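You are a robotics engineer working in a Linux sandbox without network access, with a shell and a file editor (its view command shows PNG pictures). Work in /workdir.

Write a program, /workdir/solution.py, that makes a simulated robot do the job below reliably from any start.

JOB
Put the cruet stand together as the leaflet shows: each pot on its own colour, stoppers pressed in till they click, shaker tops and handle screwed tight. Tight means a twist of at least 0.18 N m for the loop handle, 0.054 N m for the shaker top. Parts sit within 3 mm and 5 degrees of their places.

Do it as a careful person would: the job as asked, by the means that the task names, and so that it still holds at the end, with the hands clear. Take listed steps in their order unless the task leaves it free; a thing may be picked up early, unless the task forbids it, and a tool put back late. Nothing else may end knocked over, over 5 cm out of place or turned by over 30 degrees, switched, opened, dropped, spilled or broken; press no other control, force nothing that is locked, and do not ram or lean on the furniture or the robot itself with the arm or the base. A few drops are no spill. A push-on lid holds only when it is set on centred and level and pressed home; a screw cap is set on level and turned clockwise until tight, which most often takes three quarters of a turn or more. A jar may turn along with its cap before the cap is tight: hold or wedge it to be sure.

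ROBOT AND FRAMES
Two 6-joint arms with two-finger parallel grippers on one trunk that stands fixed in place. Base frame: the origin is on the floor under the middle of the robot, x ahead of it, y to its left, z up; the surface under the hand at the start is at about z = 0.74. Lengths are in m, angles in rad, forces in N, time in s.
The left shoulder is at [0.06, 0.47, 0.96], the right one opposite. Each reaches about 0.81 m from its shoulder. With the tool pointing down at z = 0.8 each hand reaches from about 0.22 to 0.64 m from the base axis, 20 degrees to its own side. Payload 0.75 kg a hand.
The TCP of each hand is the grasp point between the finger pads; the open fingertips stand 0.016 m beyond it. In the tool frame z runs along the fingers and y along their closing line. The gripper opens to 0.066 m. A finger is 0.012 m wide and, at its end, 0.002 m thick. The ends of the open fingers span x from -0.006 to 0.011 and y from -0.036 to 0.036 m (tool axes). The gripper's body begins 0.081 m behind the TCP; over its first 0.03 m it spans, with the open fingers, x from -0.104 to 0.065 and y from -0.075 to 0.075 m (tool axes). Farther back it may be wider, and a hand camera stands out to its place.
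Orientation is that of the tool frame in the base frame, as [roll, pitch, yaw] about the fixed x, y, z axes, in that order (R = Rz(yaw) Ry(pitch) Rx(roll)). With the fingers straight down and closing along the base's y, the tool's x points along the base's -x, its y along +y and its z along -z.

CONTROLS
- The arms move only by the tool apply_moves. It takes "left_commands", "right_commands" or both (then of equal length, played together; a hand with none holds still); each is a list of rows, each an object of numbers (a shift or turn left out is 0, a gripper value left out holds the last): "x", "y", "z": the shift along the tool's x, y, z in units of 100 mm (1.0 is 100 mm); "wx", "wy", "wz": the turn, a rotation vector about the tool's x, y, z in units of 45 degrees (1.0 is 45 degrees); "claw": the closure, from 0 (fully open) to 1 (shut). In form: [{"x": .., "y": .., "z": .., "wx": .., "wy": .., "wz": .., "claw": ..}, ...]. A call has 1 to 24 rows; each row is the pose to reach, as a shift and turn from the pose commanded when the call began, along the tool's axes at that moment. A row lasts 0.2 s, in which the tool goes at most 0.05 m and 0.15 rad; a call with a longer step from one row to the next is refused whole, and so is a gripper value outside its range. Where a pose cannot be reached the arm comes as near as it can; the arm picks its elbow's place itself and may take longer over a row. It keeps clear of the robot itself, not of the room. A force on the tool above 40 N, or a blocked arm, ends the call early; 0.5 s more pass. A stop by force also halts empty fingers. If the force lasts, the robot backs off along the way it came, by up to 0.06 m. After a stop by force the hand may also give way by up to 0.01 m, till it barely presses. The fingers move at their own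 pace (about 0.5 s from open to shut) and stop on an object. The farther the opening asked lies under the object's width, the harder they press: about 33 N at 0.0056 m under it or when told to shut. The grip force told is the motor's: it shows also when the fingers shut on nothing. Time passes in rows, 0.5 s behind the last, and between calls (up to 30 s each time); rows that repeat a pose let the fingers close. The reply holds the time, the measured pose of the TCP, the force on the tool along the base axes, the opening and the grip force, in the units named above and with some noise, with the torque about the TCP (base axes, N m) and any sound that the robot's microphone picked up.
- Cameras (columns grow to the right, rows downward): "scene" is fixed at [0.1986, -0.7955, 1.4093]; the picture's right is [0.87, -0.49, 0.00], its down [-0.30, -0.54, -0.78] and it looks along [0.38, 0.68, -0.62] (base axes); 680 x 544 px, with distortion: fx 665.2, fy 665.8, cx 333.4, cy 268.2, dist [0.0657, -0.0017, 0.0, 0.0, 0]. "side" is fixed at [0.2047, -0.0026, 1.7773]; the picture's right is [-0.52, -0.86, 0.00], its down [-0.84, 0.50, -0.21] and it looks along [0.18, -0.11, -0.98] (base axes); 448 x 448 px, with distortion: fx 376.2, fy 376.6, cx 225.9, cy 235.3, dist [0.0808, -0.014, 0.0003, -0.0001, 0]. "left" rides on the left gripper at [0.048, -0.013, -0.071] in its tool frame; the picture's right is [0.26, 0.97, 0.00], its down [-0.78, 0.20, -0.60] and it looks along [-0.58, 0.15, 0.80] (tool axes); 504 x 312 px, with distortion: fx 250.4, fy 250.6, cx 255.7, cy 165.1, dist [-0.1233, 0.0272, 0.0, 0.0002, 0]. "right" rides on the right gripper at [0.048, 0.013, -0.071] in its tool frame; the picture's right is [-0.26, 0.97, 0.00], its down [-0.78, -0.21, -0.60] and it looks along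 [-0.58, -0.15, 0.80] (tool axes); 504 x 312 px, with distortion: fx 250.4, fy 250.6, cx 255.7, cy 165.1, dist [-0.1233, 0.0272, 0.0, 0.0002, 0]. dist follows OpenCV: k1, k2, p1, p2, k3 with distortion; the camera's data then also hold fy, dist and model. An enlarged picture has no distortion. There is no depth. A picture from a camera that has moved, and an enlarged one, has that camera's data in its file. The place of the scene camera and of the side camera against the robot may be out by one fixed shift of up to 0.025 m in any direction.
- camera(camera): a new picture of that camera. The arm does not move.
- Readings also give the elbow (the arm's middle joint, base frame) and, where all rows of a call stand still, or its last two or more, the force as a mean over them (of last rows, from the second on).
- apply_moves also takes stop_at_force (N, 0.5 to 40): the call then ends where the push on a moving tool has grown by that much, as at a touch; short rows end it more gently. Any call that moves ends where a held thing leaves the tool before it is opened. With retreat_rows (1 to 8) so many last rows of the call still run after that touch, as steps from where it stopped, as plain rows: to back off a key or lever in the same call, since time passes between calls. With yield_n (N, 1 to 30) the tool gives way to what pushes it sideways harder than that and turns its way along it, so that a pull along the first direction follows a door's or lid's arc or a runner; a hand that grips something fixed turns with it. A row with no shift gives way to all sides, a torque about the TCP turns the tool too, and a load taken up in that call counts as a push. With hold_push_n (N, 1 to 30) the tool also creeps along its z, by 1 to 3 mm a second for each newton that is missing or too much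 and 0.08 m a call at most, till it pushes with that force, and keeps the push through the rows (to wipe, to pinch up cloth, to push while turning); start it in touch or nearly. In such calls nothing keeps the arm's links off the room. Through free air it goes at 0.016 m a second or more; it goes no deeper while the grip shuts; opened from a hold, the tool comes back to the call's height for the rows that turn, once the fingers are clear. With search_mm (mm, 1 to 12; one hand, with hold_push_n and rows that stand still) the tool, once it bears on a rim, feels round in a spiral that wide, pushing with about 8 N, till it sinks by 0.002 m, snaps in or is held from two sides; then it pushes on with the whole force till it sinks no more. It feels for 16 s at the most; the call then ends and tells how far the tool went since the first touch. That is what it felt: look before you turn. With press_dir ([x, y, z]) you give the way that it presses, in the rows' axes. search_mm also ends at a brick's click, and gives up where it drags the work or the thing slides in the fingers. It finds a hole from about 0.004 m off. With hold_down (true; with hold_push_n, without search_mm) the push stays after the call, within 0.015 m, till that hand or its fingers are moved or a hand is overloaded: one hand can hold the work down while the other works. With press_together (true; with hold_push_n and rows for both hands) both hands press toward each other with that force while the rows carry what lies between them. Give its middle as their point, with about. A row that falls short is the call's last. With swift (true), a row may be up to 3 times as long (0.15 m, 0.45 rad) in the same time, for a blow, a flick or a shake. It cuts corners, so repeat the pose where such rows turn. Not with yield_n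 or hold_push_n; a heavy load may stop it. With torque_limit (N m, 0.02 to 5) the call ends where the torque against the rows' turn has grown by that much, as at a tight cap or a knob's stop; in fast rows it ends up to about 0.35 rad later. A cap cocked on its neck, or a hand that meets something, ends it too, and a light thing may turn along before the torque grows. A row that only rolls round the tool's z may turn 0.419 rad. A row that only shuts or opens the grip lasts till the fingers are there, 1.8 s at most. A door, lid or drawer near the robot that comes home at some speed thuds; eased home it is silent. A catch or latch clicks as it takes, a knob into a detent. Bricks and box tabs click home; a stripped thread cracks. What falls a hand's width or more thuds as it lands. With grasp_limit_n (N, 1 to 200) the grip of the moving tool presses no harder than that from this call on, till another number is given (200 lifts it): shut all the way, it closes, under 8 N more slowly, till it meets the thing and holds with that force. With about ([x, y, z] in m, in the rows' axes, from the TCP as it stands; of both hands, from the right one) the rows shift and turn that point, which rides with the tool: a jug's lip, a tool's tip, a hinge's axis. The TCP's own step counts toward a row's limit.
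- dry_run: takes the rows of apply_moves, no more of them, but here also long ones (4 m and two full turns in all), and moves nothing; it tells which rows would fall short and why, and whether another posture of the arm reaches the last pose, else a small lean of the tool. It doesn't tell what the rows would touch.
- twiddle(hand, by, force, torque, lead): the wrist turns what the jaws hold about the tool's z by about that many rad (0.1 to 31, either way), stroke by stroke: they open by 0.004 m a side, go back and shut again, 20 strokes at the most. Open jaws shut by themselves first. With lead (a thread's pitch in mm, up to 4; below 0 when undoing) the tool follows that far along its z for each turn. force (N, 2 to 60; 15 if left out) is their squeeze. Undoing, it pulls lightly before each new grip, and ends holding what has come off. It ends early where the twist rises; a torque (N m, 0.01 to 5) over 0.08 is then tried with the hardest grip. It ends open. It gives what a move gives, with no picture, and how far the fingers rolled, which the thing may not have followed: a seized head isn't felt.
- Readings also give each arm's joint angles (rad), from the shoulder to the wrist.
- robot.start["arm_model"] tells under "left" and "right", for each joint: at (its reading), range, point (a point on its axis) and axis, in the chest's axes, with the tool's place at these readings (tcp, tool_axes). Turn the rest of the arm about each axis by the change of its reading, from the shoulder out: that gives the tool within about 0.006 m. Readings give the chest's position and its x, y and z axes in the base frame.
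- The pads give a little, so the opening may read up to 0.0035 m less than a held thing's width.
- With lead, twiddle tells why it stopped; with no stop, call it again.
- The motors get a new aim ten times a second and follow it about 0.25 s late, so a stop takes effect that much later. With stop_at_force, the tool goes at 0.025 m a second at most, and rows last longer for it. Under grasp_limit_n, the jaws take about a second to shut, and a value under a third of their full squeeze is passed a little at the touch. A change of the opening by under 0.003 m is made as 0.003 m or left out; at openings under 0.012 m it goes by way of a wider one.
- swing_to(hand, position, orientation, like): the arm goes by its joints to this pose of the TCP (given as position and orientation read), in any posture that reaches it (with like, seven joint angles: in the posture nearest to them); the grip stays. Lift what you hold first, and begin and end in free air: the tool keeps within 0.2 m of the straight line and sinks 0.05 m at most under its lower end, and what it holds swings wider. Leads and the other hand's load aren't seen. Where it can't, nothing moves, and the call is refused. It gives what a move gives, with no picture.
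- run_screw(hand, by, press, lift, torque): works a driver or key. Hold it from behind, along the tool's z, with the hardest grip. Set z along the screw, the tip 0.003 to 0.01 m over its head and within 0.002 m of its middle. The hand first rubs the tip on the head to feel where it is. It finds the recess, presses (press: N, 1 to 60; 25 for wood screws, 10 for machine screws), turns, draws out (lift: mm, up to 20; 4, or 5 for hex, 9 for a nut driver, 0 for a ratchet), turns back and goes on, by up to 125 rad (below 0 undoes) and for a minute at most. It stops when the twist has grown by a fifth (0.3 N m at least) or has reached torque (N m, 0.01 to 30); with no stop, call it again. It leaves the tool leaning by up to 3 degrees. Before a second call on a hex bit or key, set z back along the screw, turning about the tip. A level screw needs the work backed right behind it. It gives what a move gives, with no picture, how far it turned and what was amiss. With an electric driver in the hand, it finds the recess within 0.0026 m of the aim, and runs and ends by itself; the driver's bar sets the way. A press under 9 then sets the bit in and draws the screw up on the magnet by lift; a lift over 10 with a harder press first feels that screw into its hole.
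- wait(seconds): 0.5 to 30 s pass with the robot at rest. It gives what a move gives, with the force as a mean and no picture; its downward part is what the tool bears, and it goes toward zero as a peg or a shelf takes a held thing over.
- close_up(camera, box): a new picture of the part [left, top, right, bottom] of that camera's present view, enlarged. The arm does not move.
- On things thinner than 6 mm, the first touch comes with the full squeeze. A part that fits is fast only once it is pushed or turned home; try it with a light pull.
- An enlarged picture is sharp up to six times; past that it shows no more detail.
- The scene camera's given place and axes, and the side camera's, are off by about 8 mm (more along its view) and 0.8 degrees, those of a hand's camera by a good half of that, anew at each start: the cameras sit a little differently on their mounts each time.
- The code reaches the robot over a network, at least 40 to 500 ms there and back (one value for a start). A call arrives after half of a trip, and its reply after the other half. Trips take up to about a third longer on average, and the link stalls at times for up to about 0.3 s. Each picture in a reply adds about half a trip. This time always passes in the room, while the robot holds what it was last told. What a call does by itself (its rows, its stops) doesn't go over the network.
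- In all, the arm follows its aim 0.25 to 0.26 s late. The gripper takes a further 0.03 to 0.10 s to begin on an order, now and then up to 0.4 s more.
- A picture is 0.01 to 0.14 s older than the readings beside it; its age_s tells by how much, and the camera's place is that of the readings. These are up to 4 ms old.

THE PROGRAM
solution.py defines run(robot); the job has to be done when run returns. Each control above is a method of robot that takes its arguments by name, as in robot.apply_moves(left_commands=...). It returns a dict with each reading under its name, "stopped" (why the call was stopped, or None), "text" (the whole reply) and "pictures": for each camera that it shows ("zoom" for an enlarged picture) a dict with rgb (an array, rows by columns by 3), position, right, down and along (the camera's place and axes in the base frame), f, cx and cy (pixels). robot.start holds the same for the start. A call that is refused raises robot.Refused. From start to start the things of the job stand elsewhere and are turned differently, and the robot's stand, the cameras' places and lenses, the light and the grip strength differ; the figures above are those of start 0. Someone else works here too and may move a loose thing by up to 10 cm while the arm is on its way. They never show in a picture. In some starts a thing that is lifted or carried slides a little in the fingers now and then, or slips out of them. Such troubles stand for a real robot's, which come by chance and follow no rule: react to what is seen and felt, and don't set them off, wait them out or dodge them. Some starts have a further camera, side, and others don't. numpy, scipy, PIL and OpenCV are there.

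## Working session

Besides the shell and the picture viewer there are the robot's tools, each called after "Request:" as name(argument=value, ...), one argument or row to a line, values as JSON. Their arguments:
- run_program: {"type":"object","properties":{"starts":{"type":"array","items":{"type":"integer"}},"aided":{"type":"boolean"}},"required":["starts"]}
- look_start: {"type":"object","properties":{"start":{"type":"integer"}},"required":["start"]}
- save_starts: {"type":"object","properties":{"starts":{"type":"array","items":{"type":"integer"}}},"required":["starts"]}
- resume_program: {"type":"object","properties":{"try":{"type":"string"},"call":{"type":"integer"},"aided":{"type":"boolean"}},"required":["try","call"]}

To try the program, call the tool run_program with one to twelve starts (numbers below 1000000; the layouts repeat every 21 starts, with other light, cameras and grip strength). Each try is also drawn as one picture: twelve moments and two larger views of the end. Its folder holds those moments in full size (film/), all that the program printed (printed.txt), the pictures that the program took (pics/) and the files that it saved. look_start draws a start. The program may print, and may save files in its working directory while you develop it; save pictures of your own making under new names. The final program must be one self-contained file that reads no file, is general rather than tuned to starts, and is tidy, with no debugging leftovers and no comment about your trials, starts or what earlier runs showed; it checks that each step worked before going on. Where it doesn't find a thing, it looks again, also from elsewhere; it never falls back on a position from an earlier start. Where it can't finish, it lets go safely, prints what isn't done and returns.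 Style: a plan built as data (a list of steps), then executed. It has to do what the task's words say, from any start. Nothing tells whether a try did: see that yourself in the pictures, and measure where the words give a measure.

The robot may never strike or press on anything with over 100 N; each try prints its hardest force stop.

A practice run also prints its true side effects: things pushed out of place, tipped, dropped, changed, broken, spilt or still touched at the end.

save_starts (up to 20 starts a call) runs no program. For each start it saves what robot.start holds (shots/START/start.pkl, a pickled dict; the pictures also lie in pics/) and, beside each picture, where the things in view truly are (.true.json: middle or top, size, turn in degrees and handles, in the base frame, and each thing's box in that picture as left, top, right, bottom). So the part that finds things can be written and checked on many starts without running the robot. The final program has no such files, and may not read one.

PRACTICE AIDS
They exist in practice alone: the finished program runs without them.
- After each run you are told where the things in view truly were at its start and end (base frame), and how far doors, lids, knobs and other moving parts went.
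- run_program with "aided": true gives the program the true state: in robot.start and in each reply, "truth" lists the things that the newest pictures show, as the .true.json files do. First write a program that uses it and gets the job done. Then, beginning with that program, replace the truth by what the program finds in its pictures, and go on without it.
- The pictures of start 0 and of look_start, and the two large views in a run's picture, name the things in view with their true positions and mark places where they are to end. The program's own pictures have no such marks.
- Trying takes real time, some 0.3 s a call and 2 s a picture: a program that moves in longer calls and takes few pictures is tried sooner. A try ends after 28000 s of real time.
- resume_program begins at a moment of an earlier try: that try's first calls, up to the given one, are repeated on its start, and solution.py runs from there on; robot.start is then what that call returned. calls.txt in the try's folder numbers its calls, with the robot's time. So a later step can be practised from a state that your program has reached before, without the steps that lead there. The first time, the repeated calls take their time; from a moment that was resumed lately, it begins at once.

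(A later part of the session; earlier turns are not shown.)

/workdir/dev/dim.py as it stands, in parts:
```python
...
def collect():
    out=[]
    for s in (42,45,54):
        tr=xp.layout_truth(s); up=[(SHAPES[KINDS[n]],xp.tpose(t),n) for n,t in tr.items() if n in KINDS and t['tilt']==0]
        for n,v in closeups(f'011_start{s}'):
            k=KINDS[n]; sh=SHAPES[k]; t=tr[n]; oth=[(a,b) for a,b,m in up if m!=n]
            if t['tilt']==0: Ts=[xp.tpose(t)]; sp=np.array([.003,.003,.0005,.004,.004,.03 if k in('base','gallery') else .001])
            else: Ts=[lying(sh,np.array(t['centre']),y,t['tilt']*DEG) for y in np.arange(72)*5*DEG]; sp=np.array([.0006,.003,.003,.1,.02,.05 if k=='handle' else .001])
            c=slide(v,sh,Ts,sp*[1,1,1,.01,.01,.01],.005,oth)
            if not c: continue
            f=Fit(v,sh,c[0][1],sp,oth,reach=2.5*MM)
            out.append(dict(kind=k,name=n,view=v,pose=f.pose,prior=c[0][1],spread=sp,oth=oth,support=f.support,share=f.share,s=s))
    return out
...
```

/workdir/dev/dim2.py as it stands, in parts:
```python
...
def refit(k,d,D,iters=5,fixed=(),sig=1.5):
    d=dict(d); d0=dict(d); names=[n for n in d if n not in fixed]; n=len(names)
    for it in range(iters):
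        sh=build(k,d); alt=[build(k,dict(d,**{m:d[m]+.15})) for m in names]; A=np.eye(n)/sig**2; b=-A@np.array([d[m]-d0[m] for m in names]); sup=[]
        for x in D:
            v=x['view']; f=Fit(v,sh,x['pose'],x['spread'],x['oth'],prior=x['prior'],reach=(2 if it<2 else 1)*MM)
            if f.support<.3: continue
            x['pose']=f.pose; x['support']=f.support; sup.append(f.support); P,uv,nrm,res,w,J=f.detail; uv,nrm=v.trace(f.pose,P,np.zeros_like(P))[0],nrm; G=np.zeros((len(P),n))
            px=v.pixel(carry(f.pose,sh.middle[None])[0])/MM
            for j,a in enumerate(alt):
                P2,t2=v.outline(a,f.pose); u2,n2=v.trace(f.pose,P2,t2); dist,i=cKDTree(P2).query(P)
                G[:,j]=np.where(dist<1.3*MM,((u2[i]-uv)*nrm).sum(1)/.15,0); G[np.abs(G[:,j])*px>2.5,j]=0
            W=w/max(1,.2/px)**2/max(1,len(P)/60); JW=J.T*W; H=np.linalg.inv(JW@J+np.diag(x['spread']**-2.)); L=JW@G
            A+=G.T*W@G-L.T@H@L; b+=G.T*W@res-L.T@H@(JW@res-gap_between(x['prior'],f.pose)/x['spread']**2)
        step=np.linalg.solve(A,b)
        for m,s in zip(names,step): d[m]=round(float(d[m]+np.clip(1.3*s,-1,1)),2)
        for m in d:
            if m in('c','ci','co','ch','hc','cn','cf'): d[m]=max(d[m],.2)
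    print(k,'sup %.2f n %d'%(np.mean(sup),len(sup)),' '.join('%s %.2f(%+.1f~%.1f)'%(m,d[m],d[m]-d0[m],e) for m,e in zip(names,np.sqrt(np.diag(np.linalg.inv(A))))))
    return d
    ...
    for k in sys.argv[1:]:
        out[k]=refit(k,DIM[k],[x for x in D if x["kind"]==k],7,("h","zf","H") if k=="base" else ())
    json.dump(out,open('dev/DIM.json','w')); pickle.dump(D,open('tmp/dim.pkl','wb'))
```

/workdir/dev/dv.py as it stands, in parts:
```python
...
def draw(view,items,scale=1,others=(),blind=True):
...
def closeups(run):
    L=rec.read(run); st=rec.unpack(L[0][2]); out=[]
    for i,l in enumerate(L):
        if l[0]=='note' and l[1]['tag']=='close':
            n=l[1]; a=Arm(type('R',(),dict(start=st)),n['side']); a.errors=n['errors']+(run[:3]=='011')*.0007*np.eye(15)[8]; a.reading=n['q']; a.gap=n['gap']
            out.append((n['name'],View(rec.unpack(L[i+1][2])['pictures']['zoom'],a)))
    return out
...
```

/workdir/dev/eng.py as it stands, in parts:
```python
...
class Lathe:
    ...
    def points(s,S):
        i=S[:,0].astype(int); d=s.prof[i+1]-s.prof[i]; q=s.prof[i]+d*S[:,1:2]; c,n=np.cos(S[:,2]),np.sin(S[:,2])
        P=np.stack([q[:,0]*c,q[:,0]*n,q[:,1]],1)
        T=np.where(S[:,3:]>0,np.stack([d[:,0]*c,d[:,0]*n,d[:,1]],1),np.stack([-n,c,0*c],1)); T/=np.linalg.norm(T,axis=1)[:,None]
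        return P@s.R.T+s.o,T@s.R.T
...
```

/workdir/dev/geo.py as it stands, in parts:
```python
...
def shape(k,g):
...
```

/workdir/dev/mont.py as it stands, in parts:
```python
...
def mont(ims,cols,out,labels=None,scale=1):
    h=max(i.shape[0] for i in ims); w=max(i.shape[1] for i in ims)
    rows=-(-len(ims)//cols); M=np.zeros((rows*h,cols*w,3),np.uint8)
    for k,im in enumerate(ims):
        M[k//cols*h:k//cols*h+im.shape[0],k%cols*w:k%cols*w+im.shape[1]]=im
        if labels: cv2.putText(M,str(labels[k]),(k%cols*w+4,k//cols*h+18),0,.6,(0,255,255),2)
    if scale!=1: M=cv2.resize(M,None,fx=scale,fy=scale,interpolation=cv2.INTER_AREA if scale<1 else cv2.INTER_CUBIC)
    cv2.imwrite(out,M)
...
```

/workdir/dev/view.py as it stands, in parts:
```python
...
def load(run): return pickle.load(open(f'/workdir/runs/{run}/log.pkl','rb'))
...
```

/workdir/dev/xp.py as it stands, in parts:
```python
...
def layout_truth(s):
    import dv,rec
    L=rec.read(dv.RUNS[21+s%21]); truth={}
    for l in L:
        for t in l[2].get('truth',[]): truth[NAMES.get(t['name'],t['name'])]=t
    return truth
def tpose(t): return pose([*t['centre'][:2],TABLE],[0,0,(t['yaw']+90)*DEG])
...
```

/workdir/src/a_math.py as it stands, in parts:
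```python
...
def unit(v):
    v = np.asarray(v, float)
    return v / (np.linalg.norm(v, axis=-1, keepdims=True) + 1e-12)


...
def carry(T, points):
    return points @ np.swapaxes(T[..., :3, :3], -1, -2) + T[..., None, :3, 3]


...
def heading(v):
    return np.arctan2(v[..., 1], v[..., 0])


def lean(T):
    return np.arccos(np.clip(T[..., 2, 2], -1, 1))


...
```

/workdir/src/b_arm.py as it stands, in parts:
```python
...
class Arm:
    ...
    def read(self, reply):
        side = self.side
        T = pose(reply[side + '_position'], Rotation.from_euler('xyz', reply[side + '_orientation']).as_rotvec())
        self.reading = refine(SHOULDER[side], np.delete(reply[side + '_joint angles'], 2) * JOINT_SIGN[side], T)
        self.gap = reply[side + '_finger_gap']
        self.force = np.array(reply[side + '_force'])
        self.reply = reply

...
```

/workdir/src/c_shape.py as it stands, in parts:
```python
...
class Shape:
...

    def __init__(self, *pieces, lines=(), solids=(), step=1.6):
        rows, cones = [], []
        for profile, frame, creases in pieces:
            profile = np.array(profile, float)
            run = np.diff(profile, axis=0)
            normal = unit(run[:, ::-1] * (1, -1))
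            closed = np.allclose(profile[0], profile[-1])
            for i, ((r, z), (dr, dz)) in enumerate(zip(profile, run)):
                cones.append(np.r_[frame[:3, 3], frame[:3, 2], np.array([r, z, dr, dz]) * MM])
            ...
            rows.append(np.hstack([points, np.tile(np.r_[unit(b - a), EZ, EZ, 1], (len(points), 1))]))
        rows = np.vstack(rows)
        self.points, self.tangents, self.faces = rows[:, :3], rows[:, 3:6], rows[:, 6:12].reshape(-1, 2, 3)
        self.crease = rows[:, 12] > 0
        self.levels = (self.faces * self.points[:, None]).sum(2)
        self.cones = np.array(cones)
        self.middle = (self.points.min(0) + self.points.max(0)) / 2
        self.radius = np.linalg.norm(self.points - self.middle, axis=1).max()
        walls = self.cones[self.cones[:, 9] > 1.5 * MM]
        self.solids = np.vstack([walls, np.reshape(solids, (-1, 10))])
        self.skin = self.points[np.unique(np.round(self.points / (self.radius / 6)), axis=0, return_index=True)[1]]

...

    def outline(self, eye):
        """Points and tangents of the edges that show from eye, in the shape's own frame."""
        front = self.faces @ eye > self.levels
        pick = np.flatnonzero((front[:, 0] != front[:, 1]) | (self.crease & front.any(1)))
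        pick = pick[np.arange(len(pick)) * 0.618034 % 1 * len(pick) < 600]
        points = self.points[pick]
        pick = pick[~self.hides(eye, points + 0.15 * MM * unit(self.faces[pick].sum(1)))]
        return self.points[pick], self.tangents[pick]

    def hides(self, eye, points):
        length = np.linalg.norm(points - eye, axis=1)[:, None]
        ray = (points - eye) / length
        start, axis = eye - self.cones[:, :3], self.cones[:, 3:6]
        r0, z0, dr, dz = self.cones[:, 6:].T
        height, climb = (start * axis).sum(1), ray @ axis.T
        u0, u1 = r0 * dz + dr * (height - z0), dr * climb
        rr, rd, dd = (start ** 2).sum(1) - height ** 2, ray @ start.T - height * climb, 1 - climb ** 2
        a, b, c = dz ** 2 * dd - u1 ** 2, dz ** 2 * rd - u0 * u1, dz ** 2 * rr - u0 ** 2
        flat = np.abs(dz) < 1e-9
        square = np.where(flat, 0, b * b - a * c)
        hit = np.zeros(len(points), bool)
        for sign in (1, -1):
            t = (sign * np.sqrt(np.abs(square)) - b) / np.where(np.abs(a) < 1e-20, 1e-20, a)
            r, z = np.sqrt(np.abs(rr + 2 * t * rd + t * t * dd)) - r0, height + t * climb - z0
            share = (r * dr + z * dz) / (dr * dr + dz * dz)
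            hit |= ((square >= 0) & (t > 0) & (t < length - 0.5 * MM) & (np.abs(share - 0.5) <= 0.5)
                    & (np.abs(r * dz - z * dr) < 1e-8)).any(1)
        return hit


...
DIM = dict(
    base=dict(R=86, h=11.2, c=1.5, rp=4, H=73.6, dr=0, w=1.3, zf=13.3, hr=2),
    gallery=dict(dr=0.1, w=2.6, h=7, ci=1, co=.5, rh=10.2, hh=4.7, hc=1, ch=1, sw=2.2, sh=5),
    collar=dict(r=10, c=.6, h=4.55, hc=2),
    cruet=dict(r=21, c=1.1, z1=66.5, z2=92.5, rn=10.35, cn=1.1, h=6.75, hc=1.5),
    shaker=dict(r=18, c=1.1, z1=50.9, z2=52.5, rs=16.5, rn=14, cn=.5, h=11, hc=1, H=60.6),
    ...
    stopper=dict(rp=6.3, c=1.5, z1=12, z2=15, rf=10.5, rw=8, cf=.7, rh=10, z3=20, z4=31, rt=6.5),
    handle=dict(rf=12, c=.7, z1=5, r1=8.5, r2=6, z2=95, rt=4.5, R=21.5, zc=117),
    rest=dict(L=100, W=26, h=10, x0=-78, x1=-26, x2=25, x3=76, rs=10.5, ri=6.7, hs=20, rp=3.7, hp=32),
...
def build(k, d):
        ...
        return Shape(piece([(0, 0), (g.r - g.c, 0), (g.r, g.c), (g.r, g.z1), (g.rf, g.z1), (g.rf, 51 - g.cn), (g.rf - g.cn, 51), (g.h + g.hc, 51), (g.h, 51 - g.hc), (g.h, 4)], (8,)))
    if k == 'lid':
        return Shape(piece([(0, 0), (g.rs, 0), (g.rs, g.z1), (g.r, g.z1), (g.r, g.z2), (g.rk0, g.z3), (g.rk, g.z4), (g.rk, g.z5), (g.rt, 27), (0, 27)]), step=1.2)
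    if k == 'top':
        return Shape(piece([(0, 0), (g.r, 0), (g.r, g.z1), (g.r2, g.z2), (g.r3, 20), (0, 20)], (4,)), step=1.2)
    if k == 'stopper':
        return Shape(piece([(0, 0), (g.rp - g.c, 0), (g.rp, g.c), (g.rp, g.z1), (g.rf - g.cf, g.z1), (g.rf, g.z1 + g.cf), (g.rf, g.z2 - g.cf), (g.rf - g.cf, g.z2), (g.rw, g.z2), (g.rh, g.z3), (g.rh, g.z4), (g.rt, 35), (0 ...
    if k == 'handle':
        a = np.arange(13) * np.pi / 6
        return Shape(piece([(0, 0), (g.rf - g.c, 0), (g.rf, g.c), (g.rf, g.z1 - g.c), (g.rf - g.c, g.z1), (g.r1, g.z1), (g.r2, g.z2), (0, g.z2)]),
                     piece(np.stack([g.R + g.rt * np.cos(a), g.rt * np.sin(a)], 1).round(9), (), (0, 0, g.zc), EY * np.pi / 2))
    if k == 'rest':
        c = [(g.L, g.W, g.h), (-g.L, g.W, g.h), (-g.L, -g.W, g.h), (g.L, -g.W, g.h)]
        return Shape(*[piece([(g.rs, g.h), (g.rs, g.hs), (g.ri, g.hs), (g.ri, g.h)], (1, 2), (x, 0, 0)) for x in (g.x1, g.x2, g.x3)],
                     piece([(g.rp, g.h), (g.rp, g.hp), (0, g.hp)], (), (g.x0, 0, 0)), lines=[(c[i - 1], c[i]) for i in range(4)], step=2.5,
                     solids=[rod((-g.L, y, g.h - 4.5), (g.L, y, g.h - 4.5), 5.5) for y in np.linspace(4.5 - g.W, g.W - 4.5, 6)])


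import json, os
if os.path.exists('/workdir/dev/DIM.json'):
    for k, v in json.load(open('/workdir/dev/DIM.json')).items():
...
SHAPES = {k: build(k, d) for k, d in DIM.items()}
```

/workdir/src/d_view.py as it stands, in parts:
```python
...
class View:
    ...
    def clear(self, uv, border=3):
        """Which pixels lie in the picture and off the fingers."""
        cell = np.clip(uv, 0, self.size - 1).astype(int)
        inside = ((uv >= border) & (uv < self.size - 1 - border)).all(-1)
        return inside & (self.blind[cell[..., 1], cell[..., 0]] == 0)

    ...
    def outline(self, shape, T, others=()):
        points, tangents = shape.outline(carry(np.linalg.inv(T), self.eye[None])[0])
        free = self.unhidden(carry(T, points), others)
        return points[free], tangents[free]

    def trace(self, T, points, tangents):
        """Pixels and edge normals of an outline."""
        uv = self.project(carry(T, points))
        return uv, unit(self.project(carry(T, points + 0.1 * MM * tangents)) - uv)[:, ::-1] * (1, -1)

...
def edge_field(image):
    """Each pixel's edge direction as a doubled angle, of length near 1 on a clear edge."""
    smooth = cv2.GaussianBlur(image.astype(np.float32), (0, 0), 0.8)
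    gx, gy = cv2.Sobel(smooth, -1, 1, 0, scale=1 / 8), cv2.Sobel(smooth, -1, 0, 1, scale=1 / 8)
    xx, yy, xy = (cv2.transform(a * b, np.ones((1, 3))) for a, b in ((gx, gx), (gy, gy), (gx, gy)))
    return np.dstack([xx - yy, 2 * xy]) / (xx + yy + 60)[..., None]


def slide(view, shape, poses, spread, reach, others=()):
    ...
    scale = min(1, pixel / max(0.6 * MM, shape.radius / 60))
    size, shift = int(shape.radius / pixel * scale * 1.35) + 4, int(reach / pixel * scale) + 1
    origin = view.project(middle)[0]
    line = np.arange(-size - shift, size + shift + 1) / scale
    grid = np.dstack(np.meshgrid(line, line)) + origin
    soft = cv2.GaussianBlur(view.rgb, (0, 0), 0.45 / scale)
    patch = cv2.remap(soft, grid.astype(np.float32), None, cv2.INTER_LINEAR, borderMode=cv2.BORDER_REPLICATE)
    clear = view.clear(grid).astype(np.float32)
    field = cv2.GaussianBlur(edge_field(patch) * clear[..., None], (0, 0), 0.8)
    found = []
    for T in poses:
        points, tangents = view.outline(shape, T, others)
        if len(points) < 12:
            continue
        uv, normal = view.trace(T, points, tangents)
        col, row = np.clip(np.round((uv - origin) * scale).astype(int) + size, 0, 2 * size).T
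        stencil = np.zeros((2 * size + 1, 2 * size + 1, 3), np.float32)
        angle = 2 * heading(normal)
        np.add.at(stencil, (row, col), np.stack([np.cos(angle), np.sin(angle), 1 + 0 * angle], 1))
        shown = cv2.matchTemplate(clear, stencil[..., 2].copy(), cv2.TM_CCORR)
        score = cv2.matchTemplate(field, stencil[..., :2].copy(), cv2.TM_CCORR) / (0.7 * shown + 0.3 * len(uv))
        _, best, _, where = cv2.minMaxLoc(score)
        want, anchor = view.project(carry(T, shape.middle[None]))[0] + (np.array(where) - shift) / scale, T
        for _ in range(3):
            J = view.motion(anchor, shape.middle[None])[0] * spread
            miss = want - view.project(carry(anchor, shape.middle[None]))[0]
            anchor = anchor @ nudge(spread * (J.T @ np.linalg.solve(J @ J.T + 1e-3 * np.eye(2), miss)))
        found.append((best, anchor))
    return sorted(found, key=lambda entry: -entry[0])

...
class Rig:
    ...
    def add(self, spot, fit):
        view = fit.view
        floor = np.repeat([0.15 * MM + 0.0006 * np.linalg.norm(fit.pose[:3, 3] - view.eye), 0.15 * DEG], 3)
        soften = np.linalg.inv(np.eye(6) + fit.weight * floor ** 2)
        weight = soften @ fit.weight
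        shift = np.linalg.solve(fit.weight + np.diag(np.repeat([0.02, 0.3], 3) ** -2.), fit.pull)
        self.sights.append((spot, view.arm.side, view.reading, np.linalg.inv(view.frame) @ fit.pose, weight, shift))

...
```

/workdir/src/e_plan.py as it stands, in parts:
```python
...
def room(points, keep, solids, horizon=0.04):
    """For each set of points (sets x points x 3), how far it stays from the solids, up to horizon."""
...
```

View /workdir/tmp/m.png

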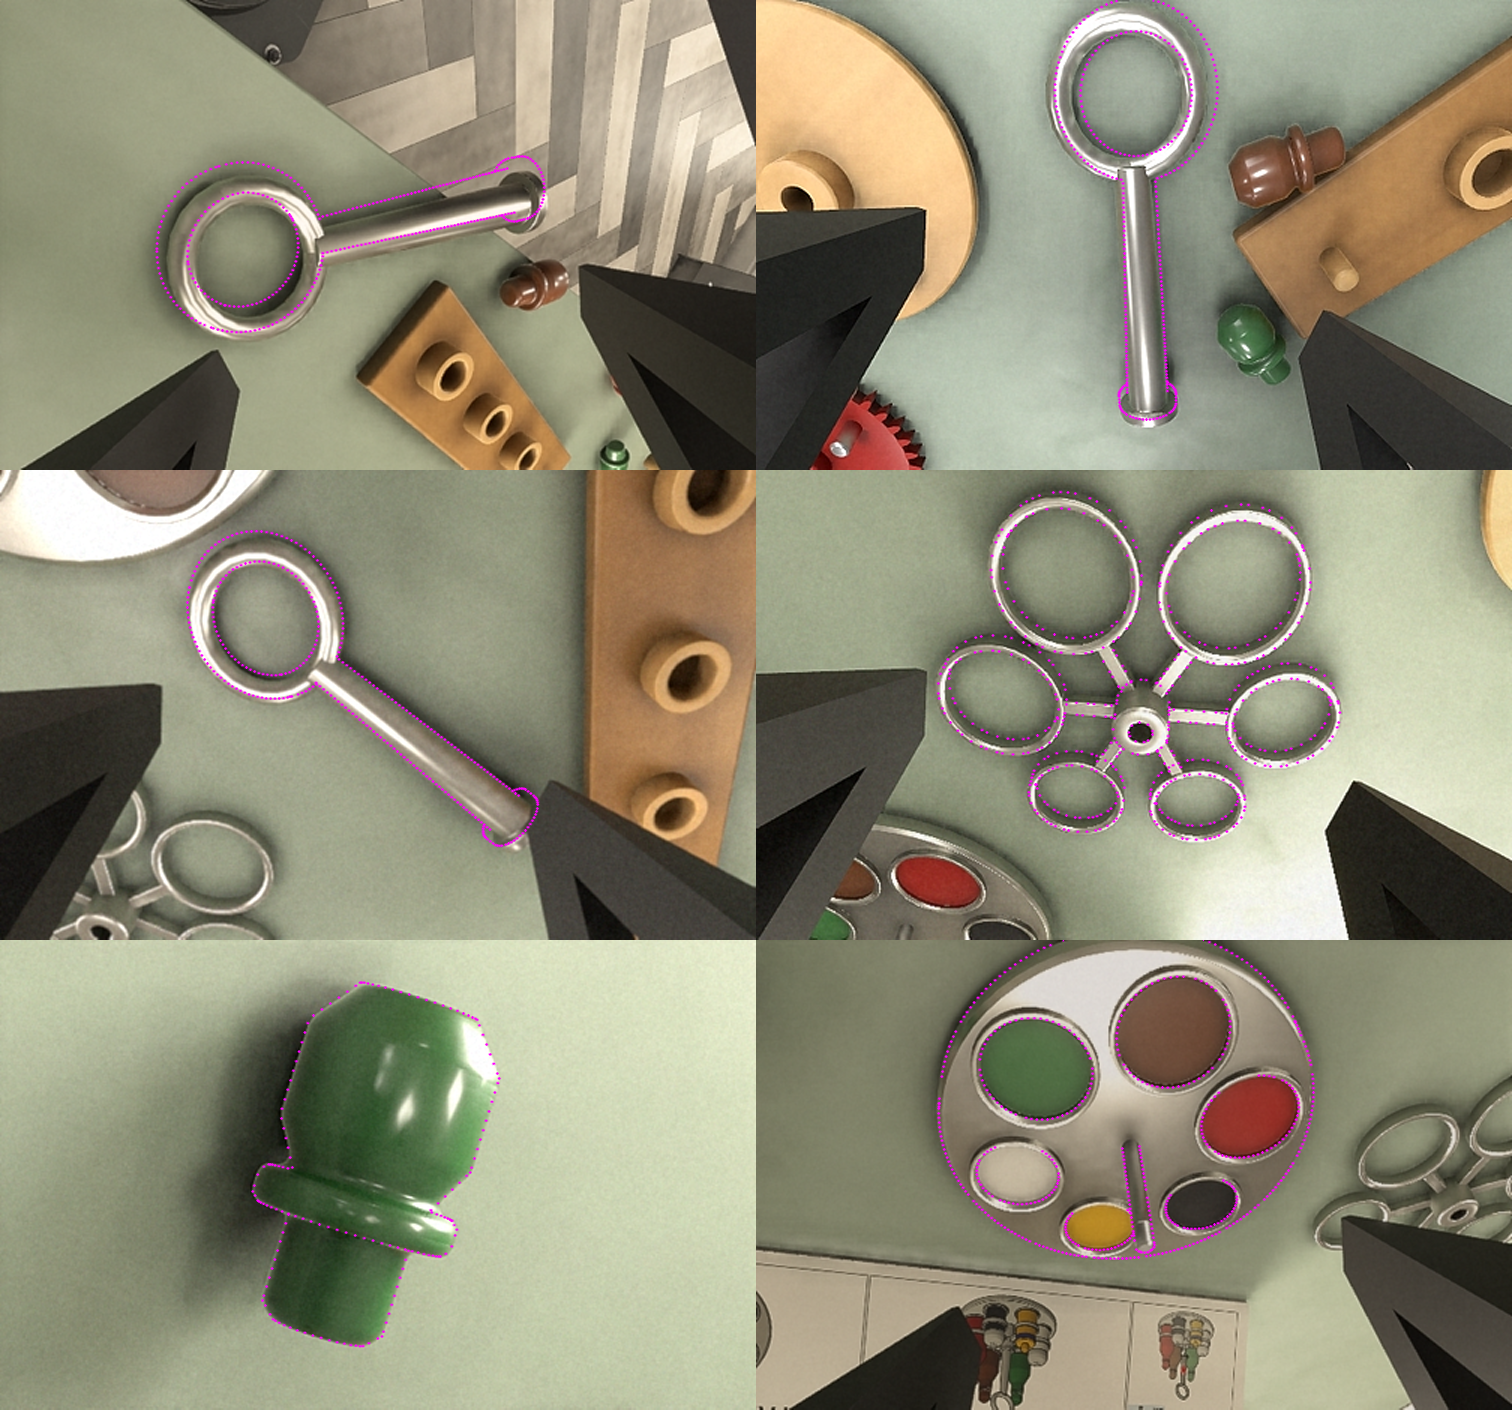

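```bash
cd /workdir; export OMP_NUM_THREADS=1; python3 - <<'E'
p='src/c_shape.py'; s=open(p).read()
s=s.replace("""        pick = pick[~self.hides(eye, points + 0.15 * MM * unit(self.faces[pick].sum(1)))]
        return self.points[pick], self.tangents[pick]""","""        outward = unit(self.faces[pick].sum(1))
        across = np.cross(self.tangents[pick], points - eye)
        tangents = self.tangents[pick] * np.where((across * outward).sum(1) < 0, -1, 1)[:, None]
        shown = ~self.hides(eye, points + 0.15 * MM * outward)
        return points[shown], tangents[shown]""")
s=s.replace("solids=(), step=1.6):","solids=(), step=1.6, shiny=False):\n        self.shiny = shiny")
s=s.replace("(0, 0, g.zc), EY * np.pi / 2))","(0, 0, g.zc), EY * np.pi / 2), shiny=True)")
s=s.replace('''"""Points and tangents of the edges that show from eye, in the shape's own frame."""''','''"""Points and tangents of the edges that show from eye, in the shape's own frame; the shape lies to one side."""''')
open(p,'w').write(s)
p='src/d_view.py'; s=open(p).read()
s=s.replace("""    field = cv2.GaussianBlur(edge_field(patch) * clear[..., None], (0, 0), 0.8)
""","""    field = edge_field(patch) * clear[..., None]
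    field = cv2.GaussianBlur(np.dstack([field, np.hypot(*field.T).T]), (0, 0), 0.8)
""")
s=s.replace("""        col, row = np.clip(np.round((uv - origin) * scale).astype(int) + size, 0, 2 * size).T
        stencil = np.zeros((2 * size + 1, 2 * size + 1, 3), np.float32)
        angle = 2 * heading(normal)
        np.add.at(stencil, (row, col), np.stack([np.cos(angle), np.sin(angle), 1 + 0 * angle], 1))
        shown = cv2.matchTemplate(clear, stencil[..., 2].copy(), cv2.TM_CCORR)
        score = cv2.matchTemplate(field, stencil[..., :2].copy(), cv2.TM_CCORR) / (0.7 * shown + 0.3 * len(uv))
""","""        stencil, angle = np.zeros((2 * size + 1, 2 * size + 1, 4), np.float32), 2 * heading(normal)
        marks = [(0, 0, np.cos(angle)), (0, 1, np.sin(angle)), (0, 3, 1)]
        for aside, layer, value in marks + [(1, 2, -0.6), (-1, 2, 0.6)] * shape.shiny:
            cell = (uv + aside * normal * max(1.8 * MM / pixel, 2.5) - origin) * scale + size
            col, row = np.clip(np.round(cell).astype(int), 0, 2 * size).T
            np.add.at(stencil[..., layer], (row, col), value)
        shown = cv2.matchTemplate(clear, stencil[..., 3].copy(), cv2.TM_CCORR)
        score = cv2.matchTemplate(field, stencil[..., :3].copy(), cv2.TM_CCORR) / (0.7 * shown + 0.3 * len(uv))
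""")
open(p,'w').write(s)
import json
d=json.load(open('dev/DIM.json')); d['handle'].update(rf=12,z1=5,r1=8,r2=5.2,z2=96,rt=4.4,R=21.5,zc=117); json.dump(d,open('dev/DIM.json','w'))
E
cat > dev/t0.py <<'E'
from dim import *
C=closeups('011_start42'); n,v=[c for c in C if c[0]=='crock'][0]; T=xp.tpose(xp.layout_truth(42)['crock']); P,t=v.outline(SHAPES['crock'],T); uv,nr=v.trace(T,P,t); print('outward?',np.mean(((uv-uv.mean(0))*nr).sum(1)>0))
E
python3 dev/t0.py
```

```text
outward? 0.6878048780487804
```

```bash
cd /workdir; export OMP_NUM_THREADS=1; sed -i 's/np.arange(72)\*5\*DEG/np.arange(180)*2*DEG/; s/f=Fit(v,sh,c\[0\]\[1\],sp,oth,reach=2.5\*MM)/f=Fit(v,sh,c[0][1],sp,oth,reach=1.8*MM)/' dev/dim.py; python3 dev/dim.py | grep handle; sed -i 's/reach=(2 if it<2 else 1)\*MM/reach=1.3*MM/' dev/dim2.py; python3 dev/dim2.py handle
cat > dev/t0.py <<'E'
from dim import *
D=pickle.load(open('tmp/dim.pkl','rb')); S=[d for d in D if d['kind']=='handle']
print(np.array([np.r_[d['pose'][2,3]*1e3-740,lean(d['pose'])/DEG,d['pose'][2,1]/DEG,d['support']] for d in S]))
mont([draw(d['view'],[(SHAPES[d['kind']],d['pose'])],1,blind=False) for d in S],3,'tmp/m.png')
E
python3 dev/t0.py
```

```text
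handle [0.47 0.58 0.39 0.46 0.52 0.49 0.5  0.44 0.5 ]
handle sup 0.56 n 9 rf 11.84(-0.2~0.2) c 0.20(+0.0~0.6) z1 4.79(-0.2~0.7) r1 7.54(-0.5~0.1) r2 5.86(+0.7~0.1) z2 96.73(+0.7~0.6) rt 3.94(-0.5~0.0) R 21.12(-0.4~0.1) zc 116.53(-0.5~0.4)
[[ 9.39 91.94  0.66  0.55]
 [ 9.53 91.73  2.62  0.63]
 [ 9.41 92.54  2.56  0.47]
 [11.74 92.71 -0.07  0.48]
 [11.62 93.38 -0.24  0.62]
 [11.63 93.15  0.93  0.61]
 [11.75 92.84 -0.05  0.6 ]
 [11.98 92.5   0.93  0.54]
 [11.8  93.33  0.53  0.55]]
```

View /workdir/tmp/m.png

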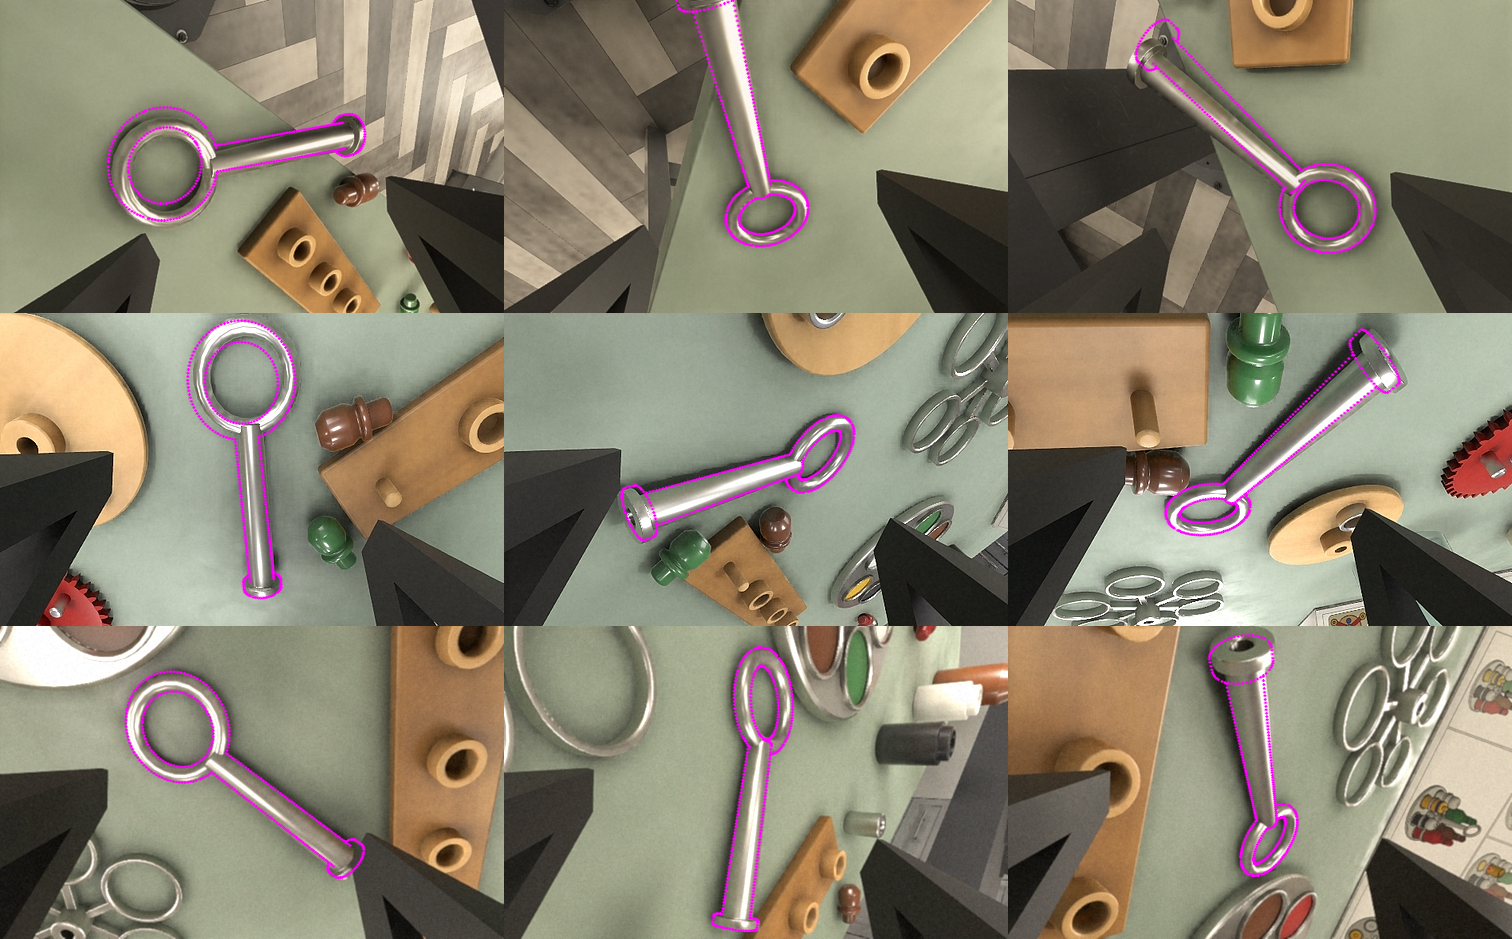

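```bash
cd /workdir; export OMP_NUM_THREADS=1; python3 - <<'E'
p='src/c_shape.py'; s=open(p).read()
a=s.index("    def outline(self, eye):"); b=s.index("    def hides(")
s=s[:a]+'''    def outline(self, eye, up):
        """Points and tangents of the edges that show from eye, in the shape's own frame."""
        facing = self.faces @ eye - self.levels
        front = facing > 0
        marked = (front[:, 0] != front[:, 1]) | (self.crease & front.any(1))
        if self.shiny:
            # Where polished metal mirrors the table it hardly shows; what shows is the part that mirrors the room.
            bright = front & (2 * facing * (self.faces @ up) > ((eye - self.points) @ up)[:, None])
            marked = (bright[:, 0] != bright[:, 1]) | (marked & (np.arange(len(front)) * 0.754878 % 1 < self.shiny))
        pick = np.flatnonzero(marked)
        pick = pick[np.arange(len(pick)) * 0.618034 % 1 * len(pick) < 600]
        pick = pick[~self.hides(eye, self.points[pick] + 0.15 * MM * unit(self.faces[pick].sum(1)))]
        return self.points[pick], self.tangents[pick]

'''+s[b:]
s=s.replace("a = np.arange(13) * np.pi / 6","a = np.arange(21) * np.pi / 10").replace("shiny=True","shiny=g.shiny").replace("handle=dict(","handle=dict(shiny=0.3,")
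s=s.replace("walls = self.cones[self.cones[:, 9] > 1.5 * MM]","walls = self.cones[self.cones[:, 9] > 1.1 * MM]")
open(p,'w').write(s)
p='src/d_view.py'; s=open(p).read()
s=s.replace("shape.outline(carry(np.linalg.inv(T), self.eye[None])[0])","shape.outline((self.eye - T[:3, 3]) @ T[:3, :3], T[2, :3])")
s=s.replace("""    field = edge_field(patch) * clear[..., None]
    field = cv2.GaussianBlur(np.dstack([field, np.hypot(*field.T).T]), (0, 0), 0.8)
""","""    field = cv2.GaussianBlur(edge_field(patch) * clear[..., None], (0, 0), 0.8)
""")
a=s.index("        stencil, angle = np.zeros"); b=s.index("        _, best, _, where")
s=s[:a]+"""        col, row = np.clip(np.round((uv - origin) * scale).astype(int) + size, 0, 2 * size).T
        stencil, angle = np.zeros((2 * size + 1, 2 * size + 1, 3), np.float32), 2 * heading(normal)
        np.add.at(stencil, (row, col), np.stack([np.cos(angle), np.sin(angle), 1 + 0 * angle], 1))
        shown = cv2.matchTemplate(clear, stencil[..., 2].copy(), cv2.TM_CCORR)
        score = cv2.matchTemplate(field, stencil[..., :2].copy(), cv2.TM_CCORR) / (0.7 * shown + 0.3 * len(uv))
"""+s[b:]
open(p,'w').write(s)
import json
d=json.load(open('dev/DIM.json')); d['handle'].update(rf=12,z1=5,r1=8,r2=5.5,z2=96,rt=4.5,R=21.5,zc=117,shiny=.01); json.dump(d,open('dev/DIM.json','w'))
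E
sed -i 's/("h","zf","H") if k=="base" else ()/("h","zf","H") if k=="base" else ("shiny",)/' dev/dim2.py; python3 dev/dim.py | grep handle; python3 dev/dim2.py handle; python3 dev/t0.py 2>/dev/null; cat > dev/t0.py <<'E'
from dim import *
D=pickle.load(open('tmp/dim.pkl','rb')); S=[d for d in D if d['kind']=='handle']
print(np.array([np.r_[d['pose'][:3,3]*1e3,heading(d['pose'][:3,2])/DEG,d['support']] for d in S]))
mont([draw(d['view'],[(SHAPES[d['kind']],d['pose'])],1,blind=False) for d in S],3,'tmp/m.png')
E
python3 dev/t0.py
```

```text
handle [0.52 0.5  0.37 0.46 0.47 0.49 0.55 0.52 0.49]
handle sup 0.53 n 9 rf 12.46(+0.5~0.4) c 0.20(+0.0~0.3) z1 4.89(-0.1~0.3) r1 8.11(+0.1~0.2) r2 4.91(-0.6~0.2) z2 97.07(+1.1~0.4) rt 4.38(-0.1~0.1) R 21.21(-0.3~0.1) zc 117.10(+0.1~0.3)
[[ 9.55 91.95  1.62  0.51]
 [ 9.4  92.54  2.01  0.54]
 [ 9.69 92.44  3.71  0.56]
 [11.73 92.71  0.23  0.47]
 [11.58 92.96 -1.79  0.48]
 [11.61 93.47  0.39  0.52]
 [11.63 93.51 -1.37  0.59]
 [11.53 92.89 -2.61  0.5 ]
 [11.71 93.37  0.02  0.56]]
[[265.91  -2.99 749.55 -57.08   0.51]
 [266.38  -0.82 749.4  -56.17   0.54]
 [266.75   0.24 749.69 -56.81   0.56]
 [332.04 378.5  751.73 -28.85   0.47]
 [337.49 391.26 751.58 -34.64   0.48]
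 [330.32 378.85 751.61 -28.73   0.52]
 [402.72 145.29 751.63 -50.69   0.59]
 [405.4  150.49 751.53 -51.     0.5 ]
 [399.56 142.63 751.71 -47.6    0.56]]
```

View /workdir/tmp/m.png

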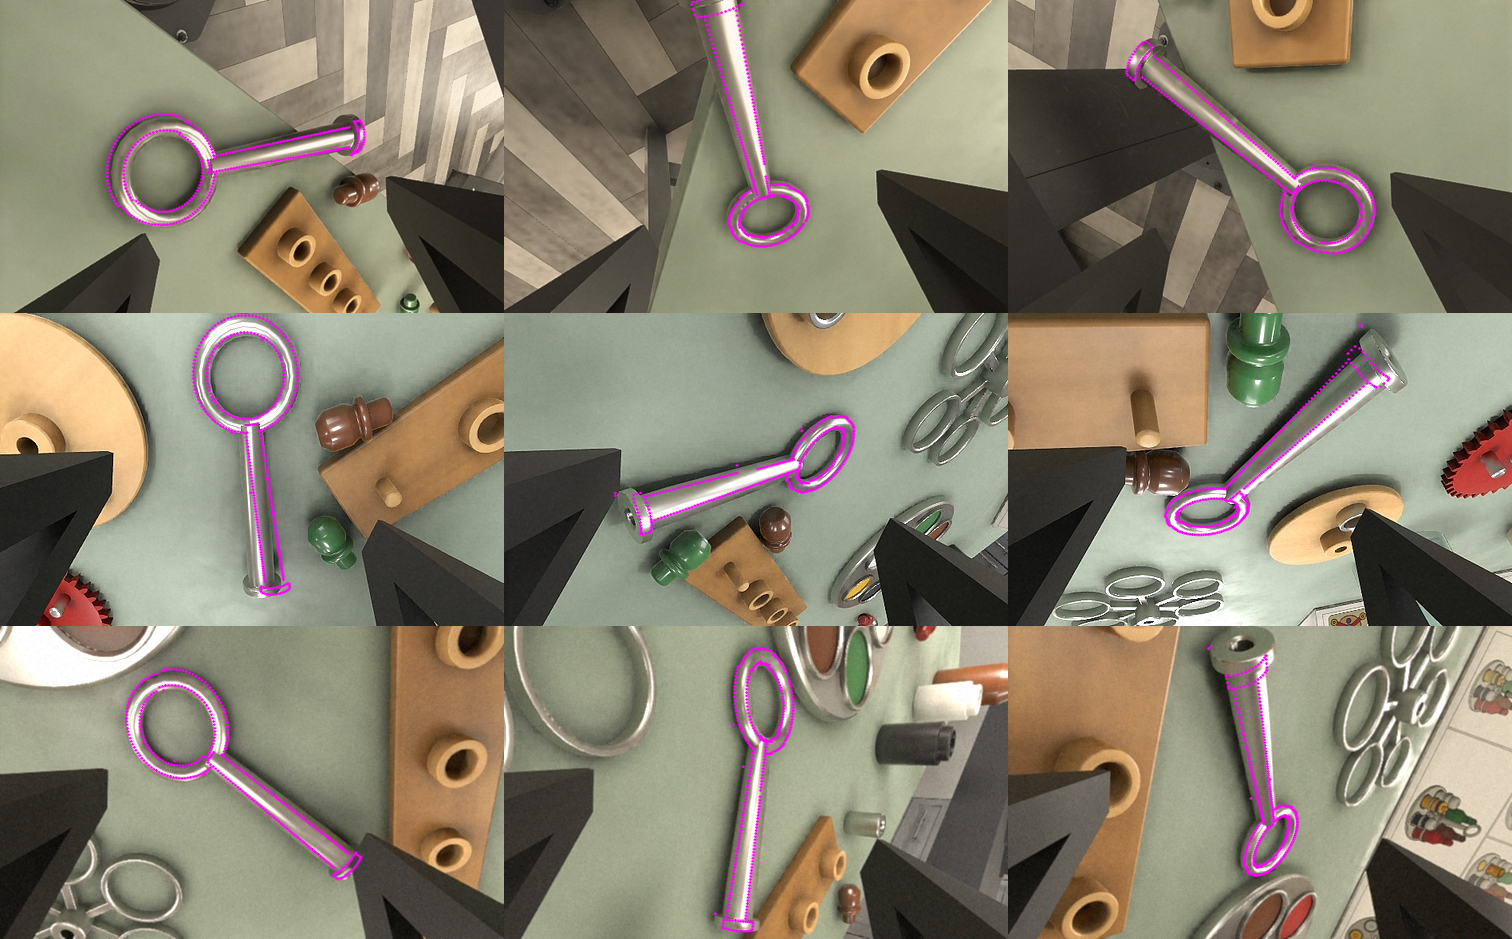

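```bash
cd /workdir; cat > dev/t0.py <<'E'
from dim import *
D=pickle.load(open('tmp/dim.pkl','rb')); S=[d for d in D if d['kind']=='handle'][::2]+[[d for d in D if d['kind']==k][i] for k,i in (('top',0),('top',4),('collar',1),('gallery',3))]
ims=[]
for d in S:
    f=cv2.GaussianBlur(d['view'].rgb.astype(np.float32),(0,0),.7); r,g,b=np.moveaxis(np.log(f+12),-1,0); G=g-.75*r-.25*b
    ims.append(cv2.cvtColor(np.clip(190+(G-np.median(G))*1500,0,255).astype(np.uint8),cv2.COLOR_GRAY2BGR))
mont(ims,3,'tmp/m.png')
E
python3 dev/t0.py
```

```text
(no output)
```

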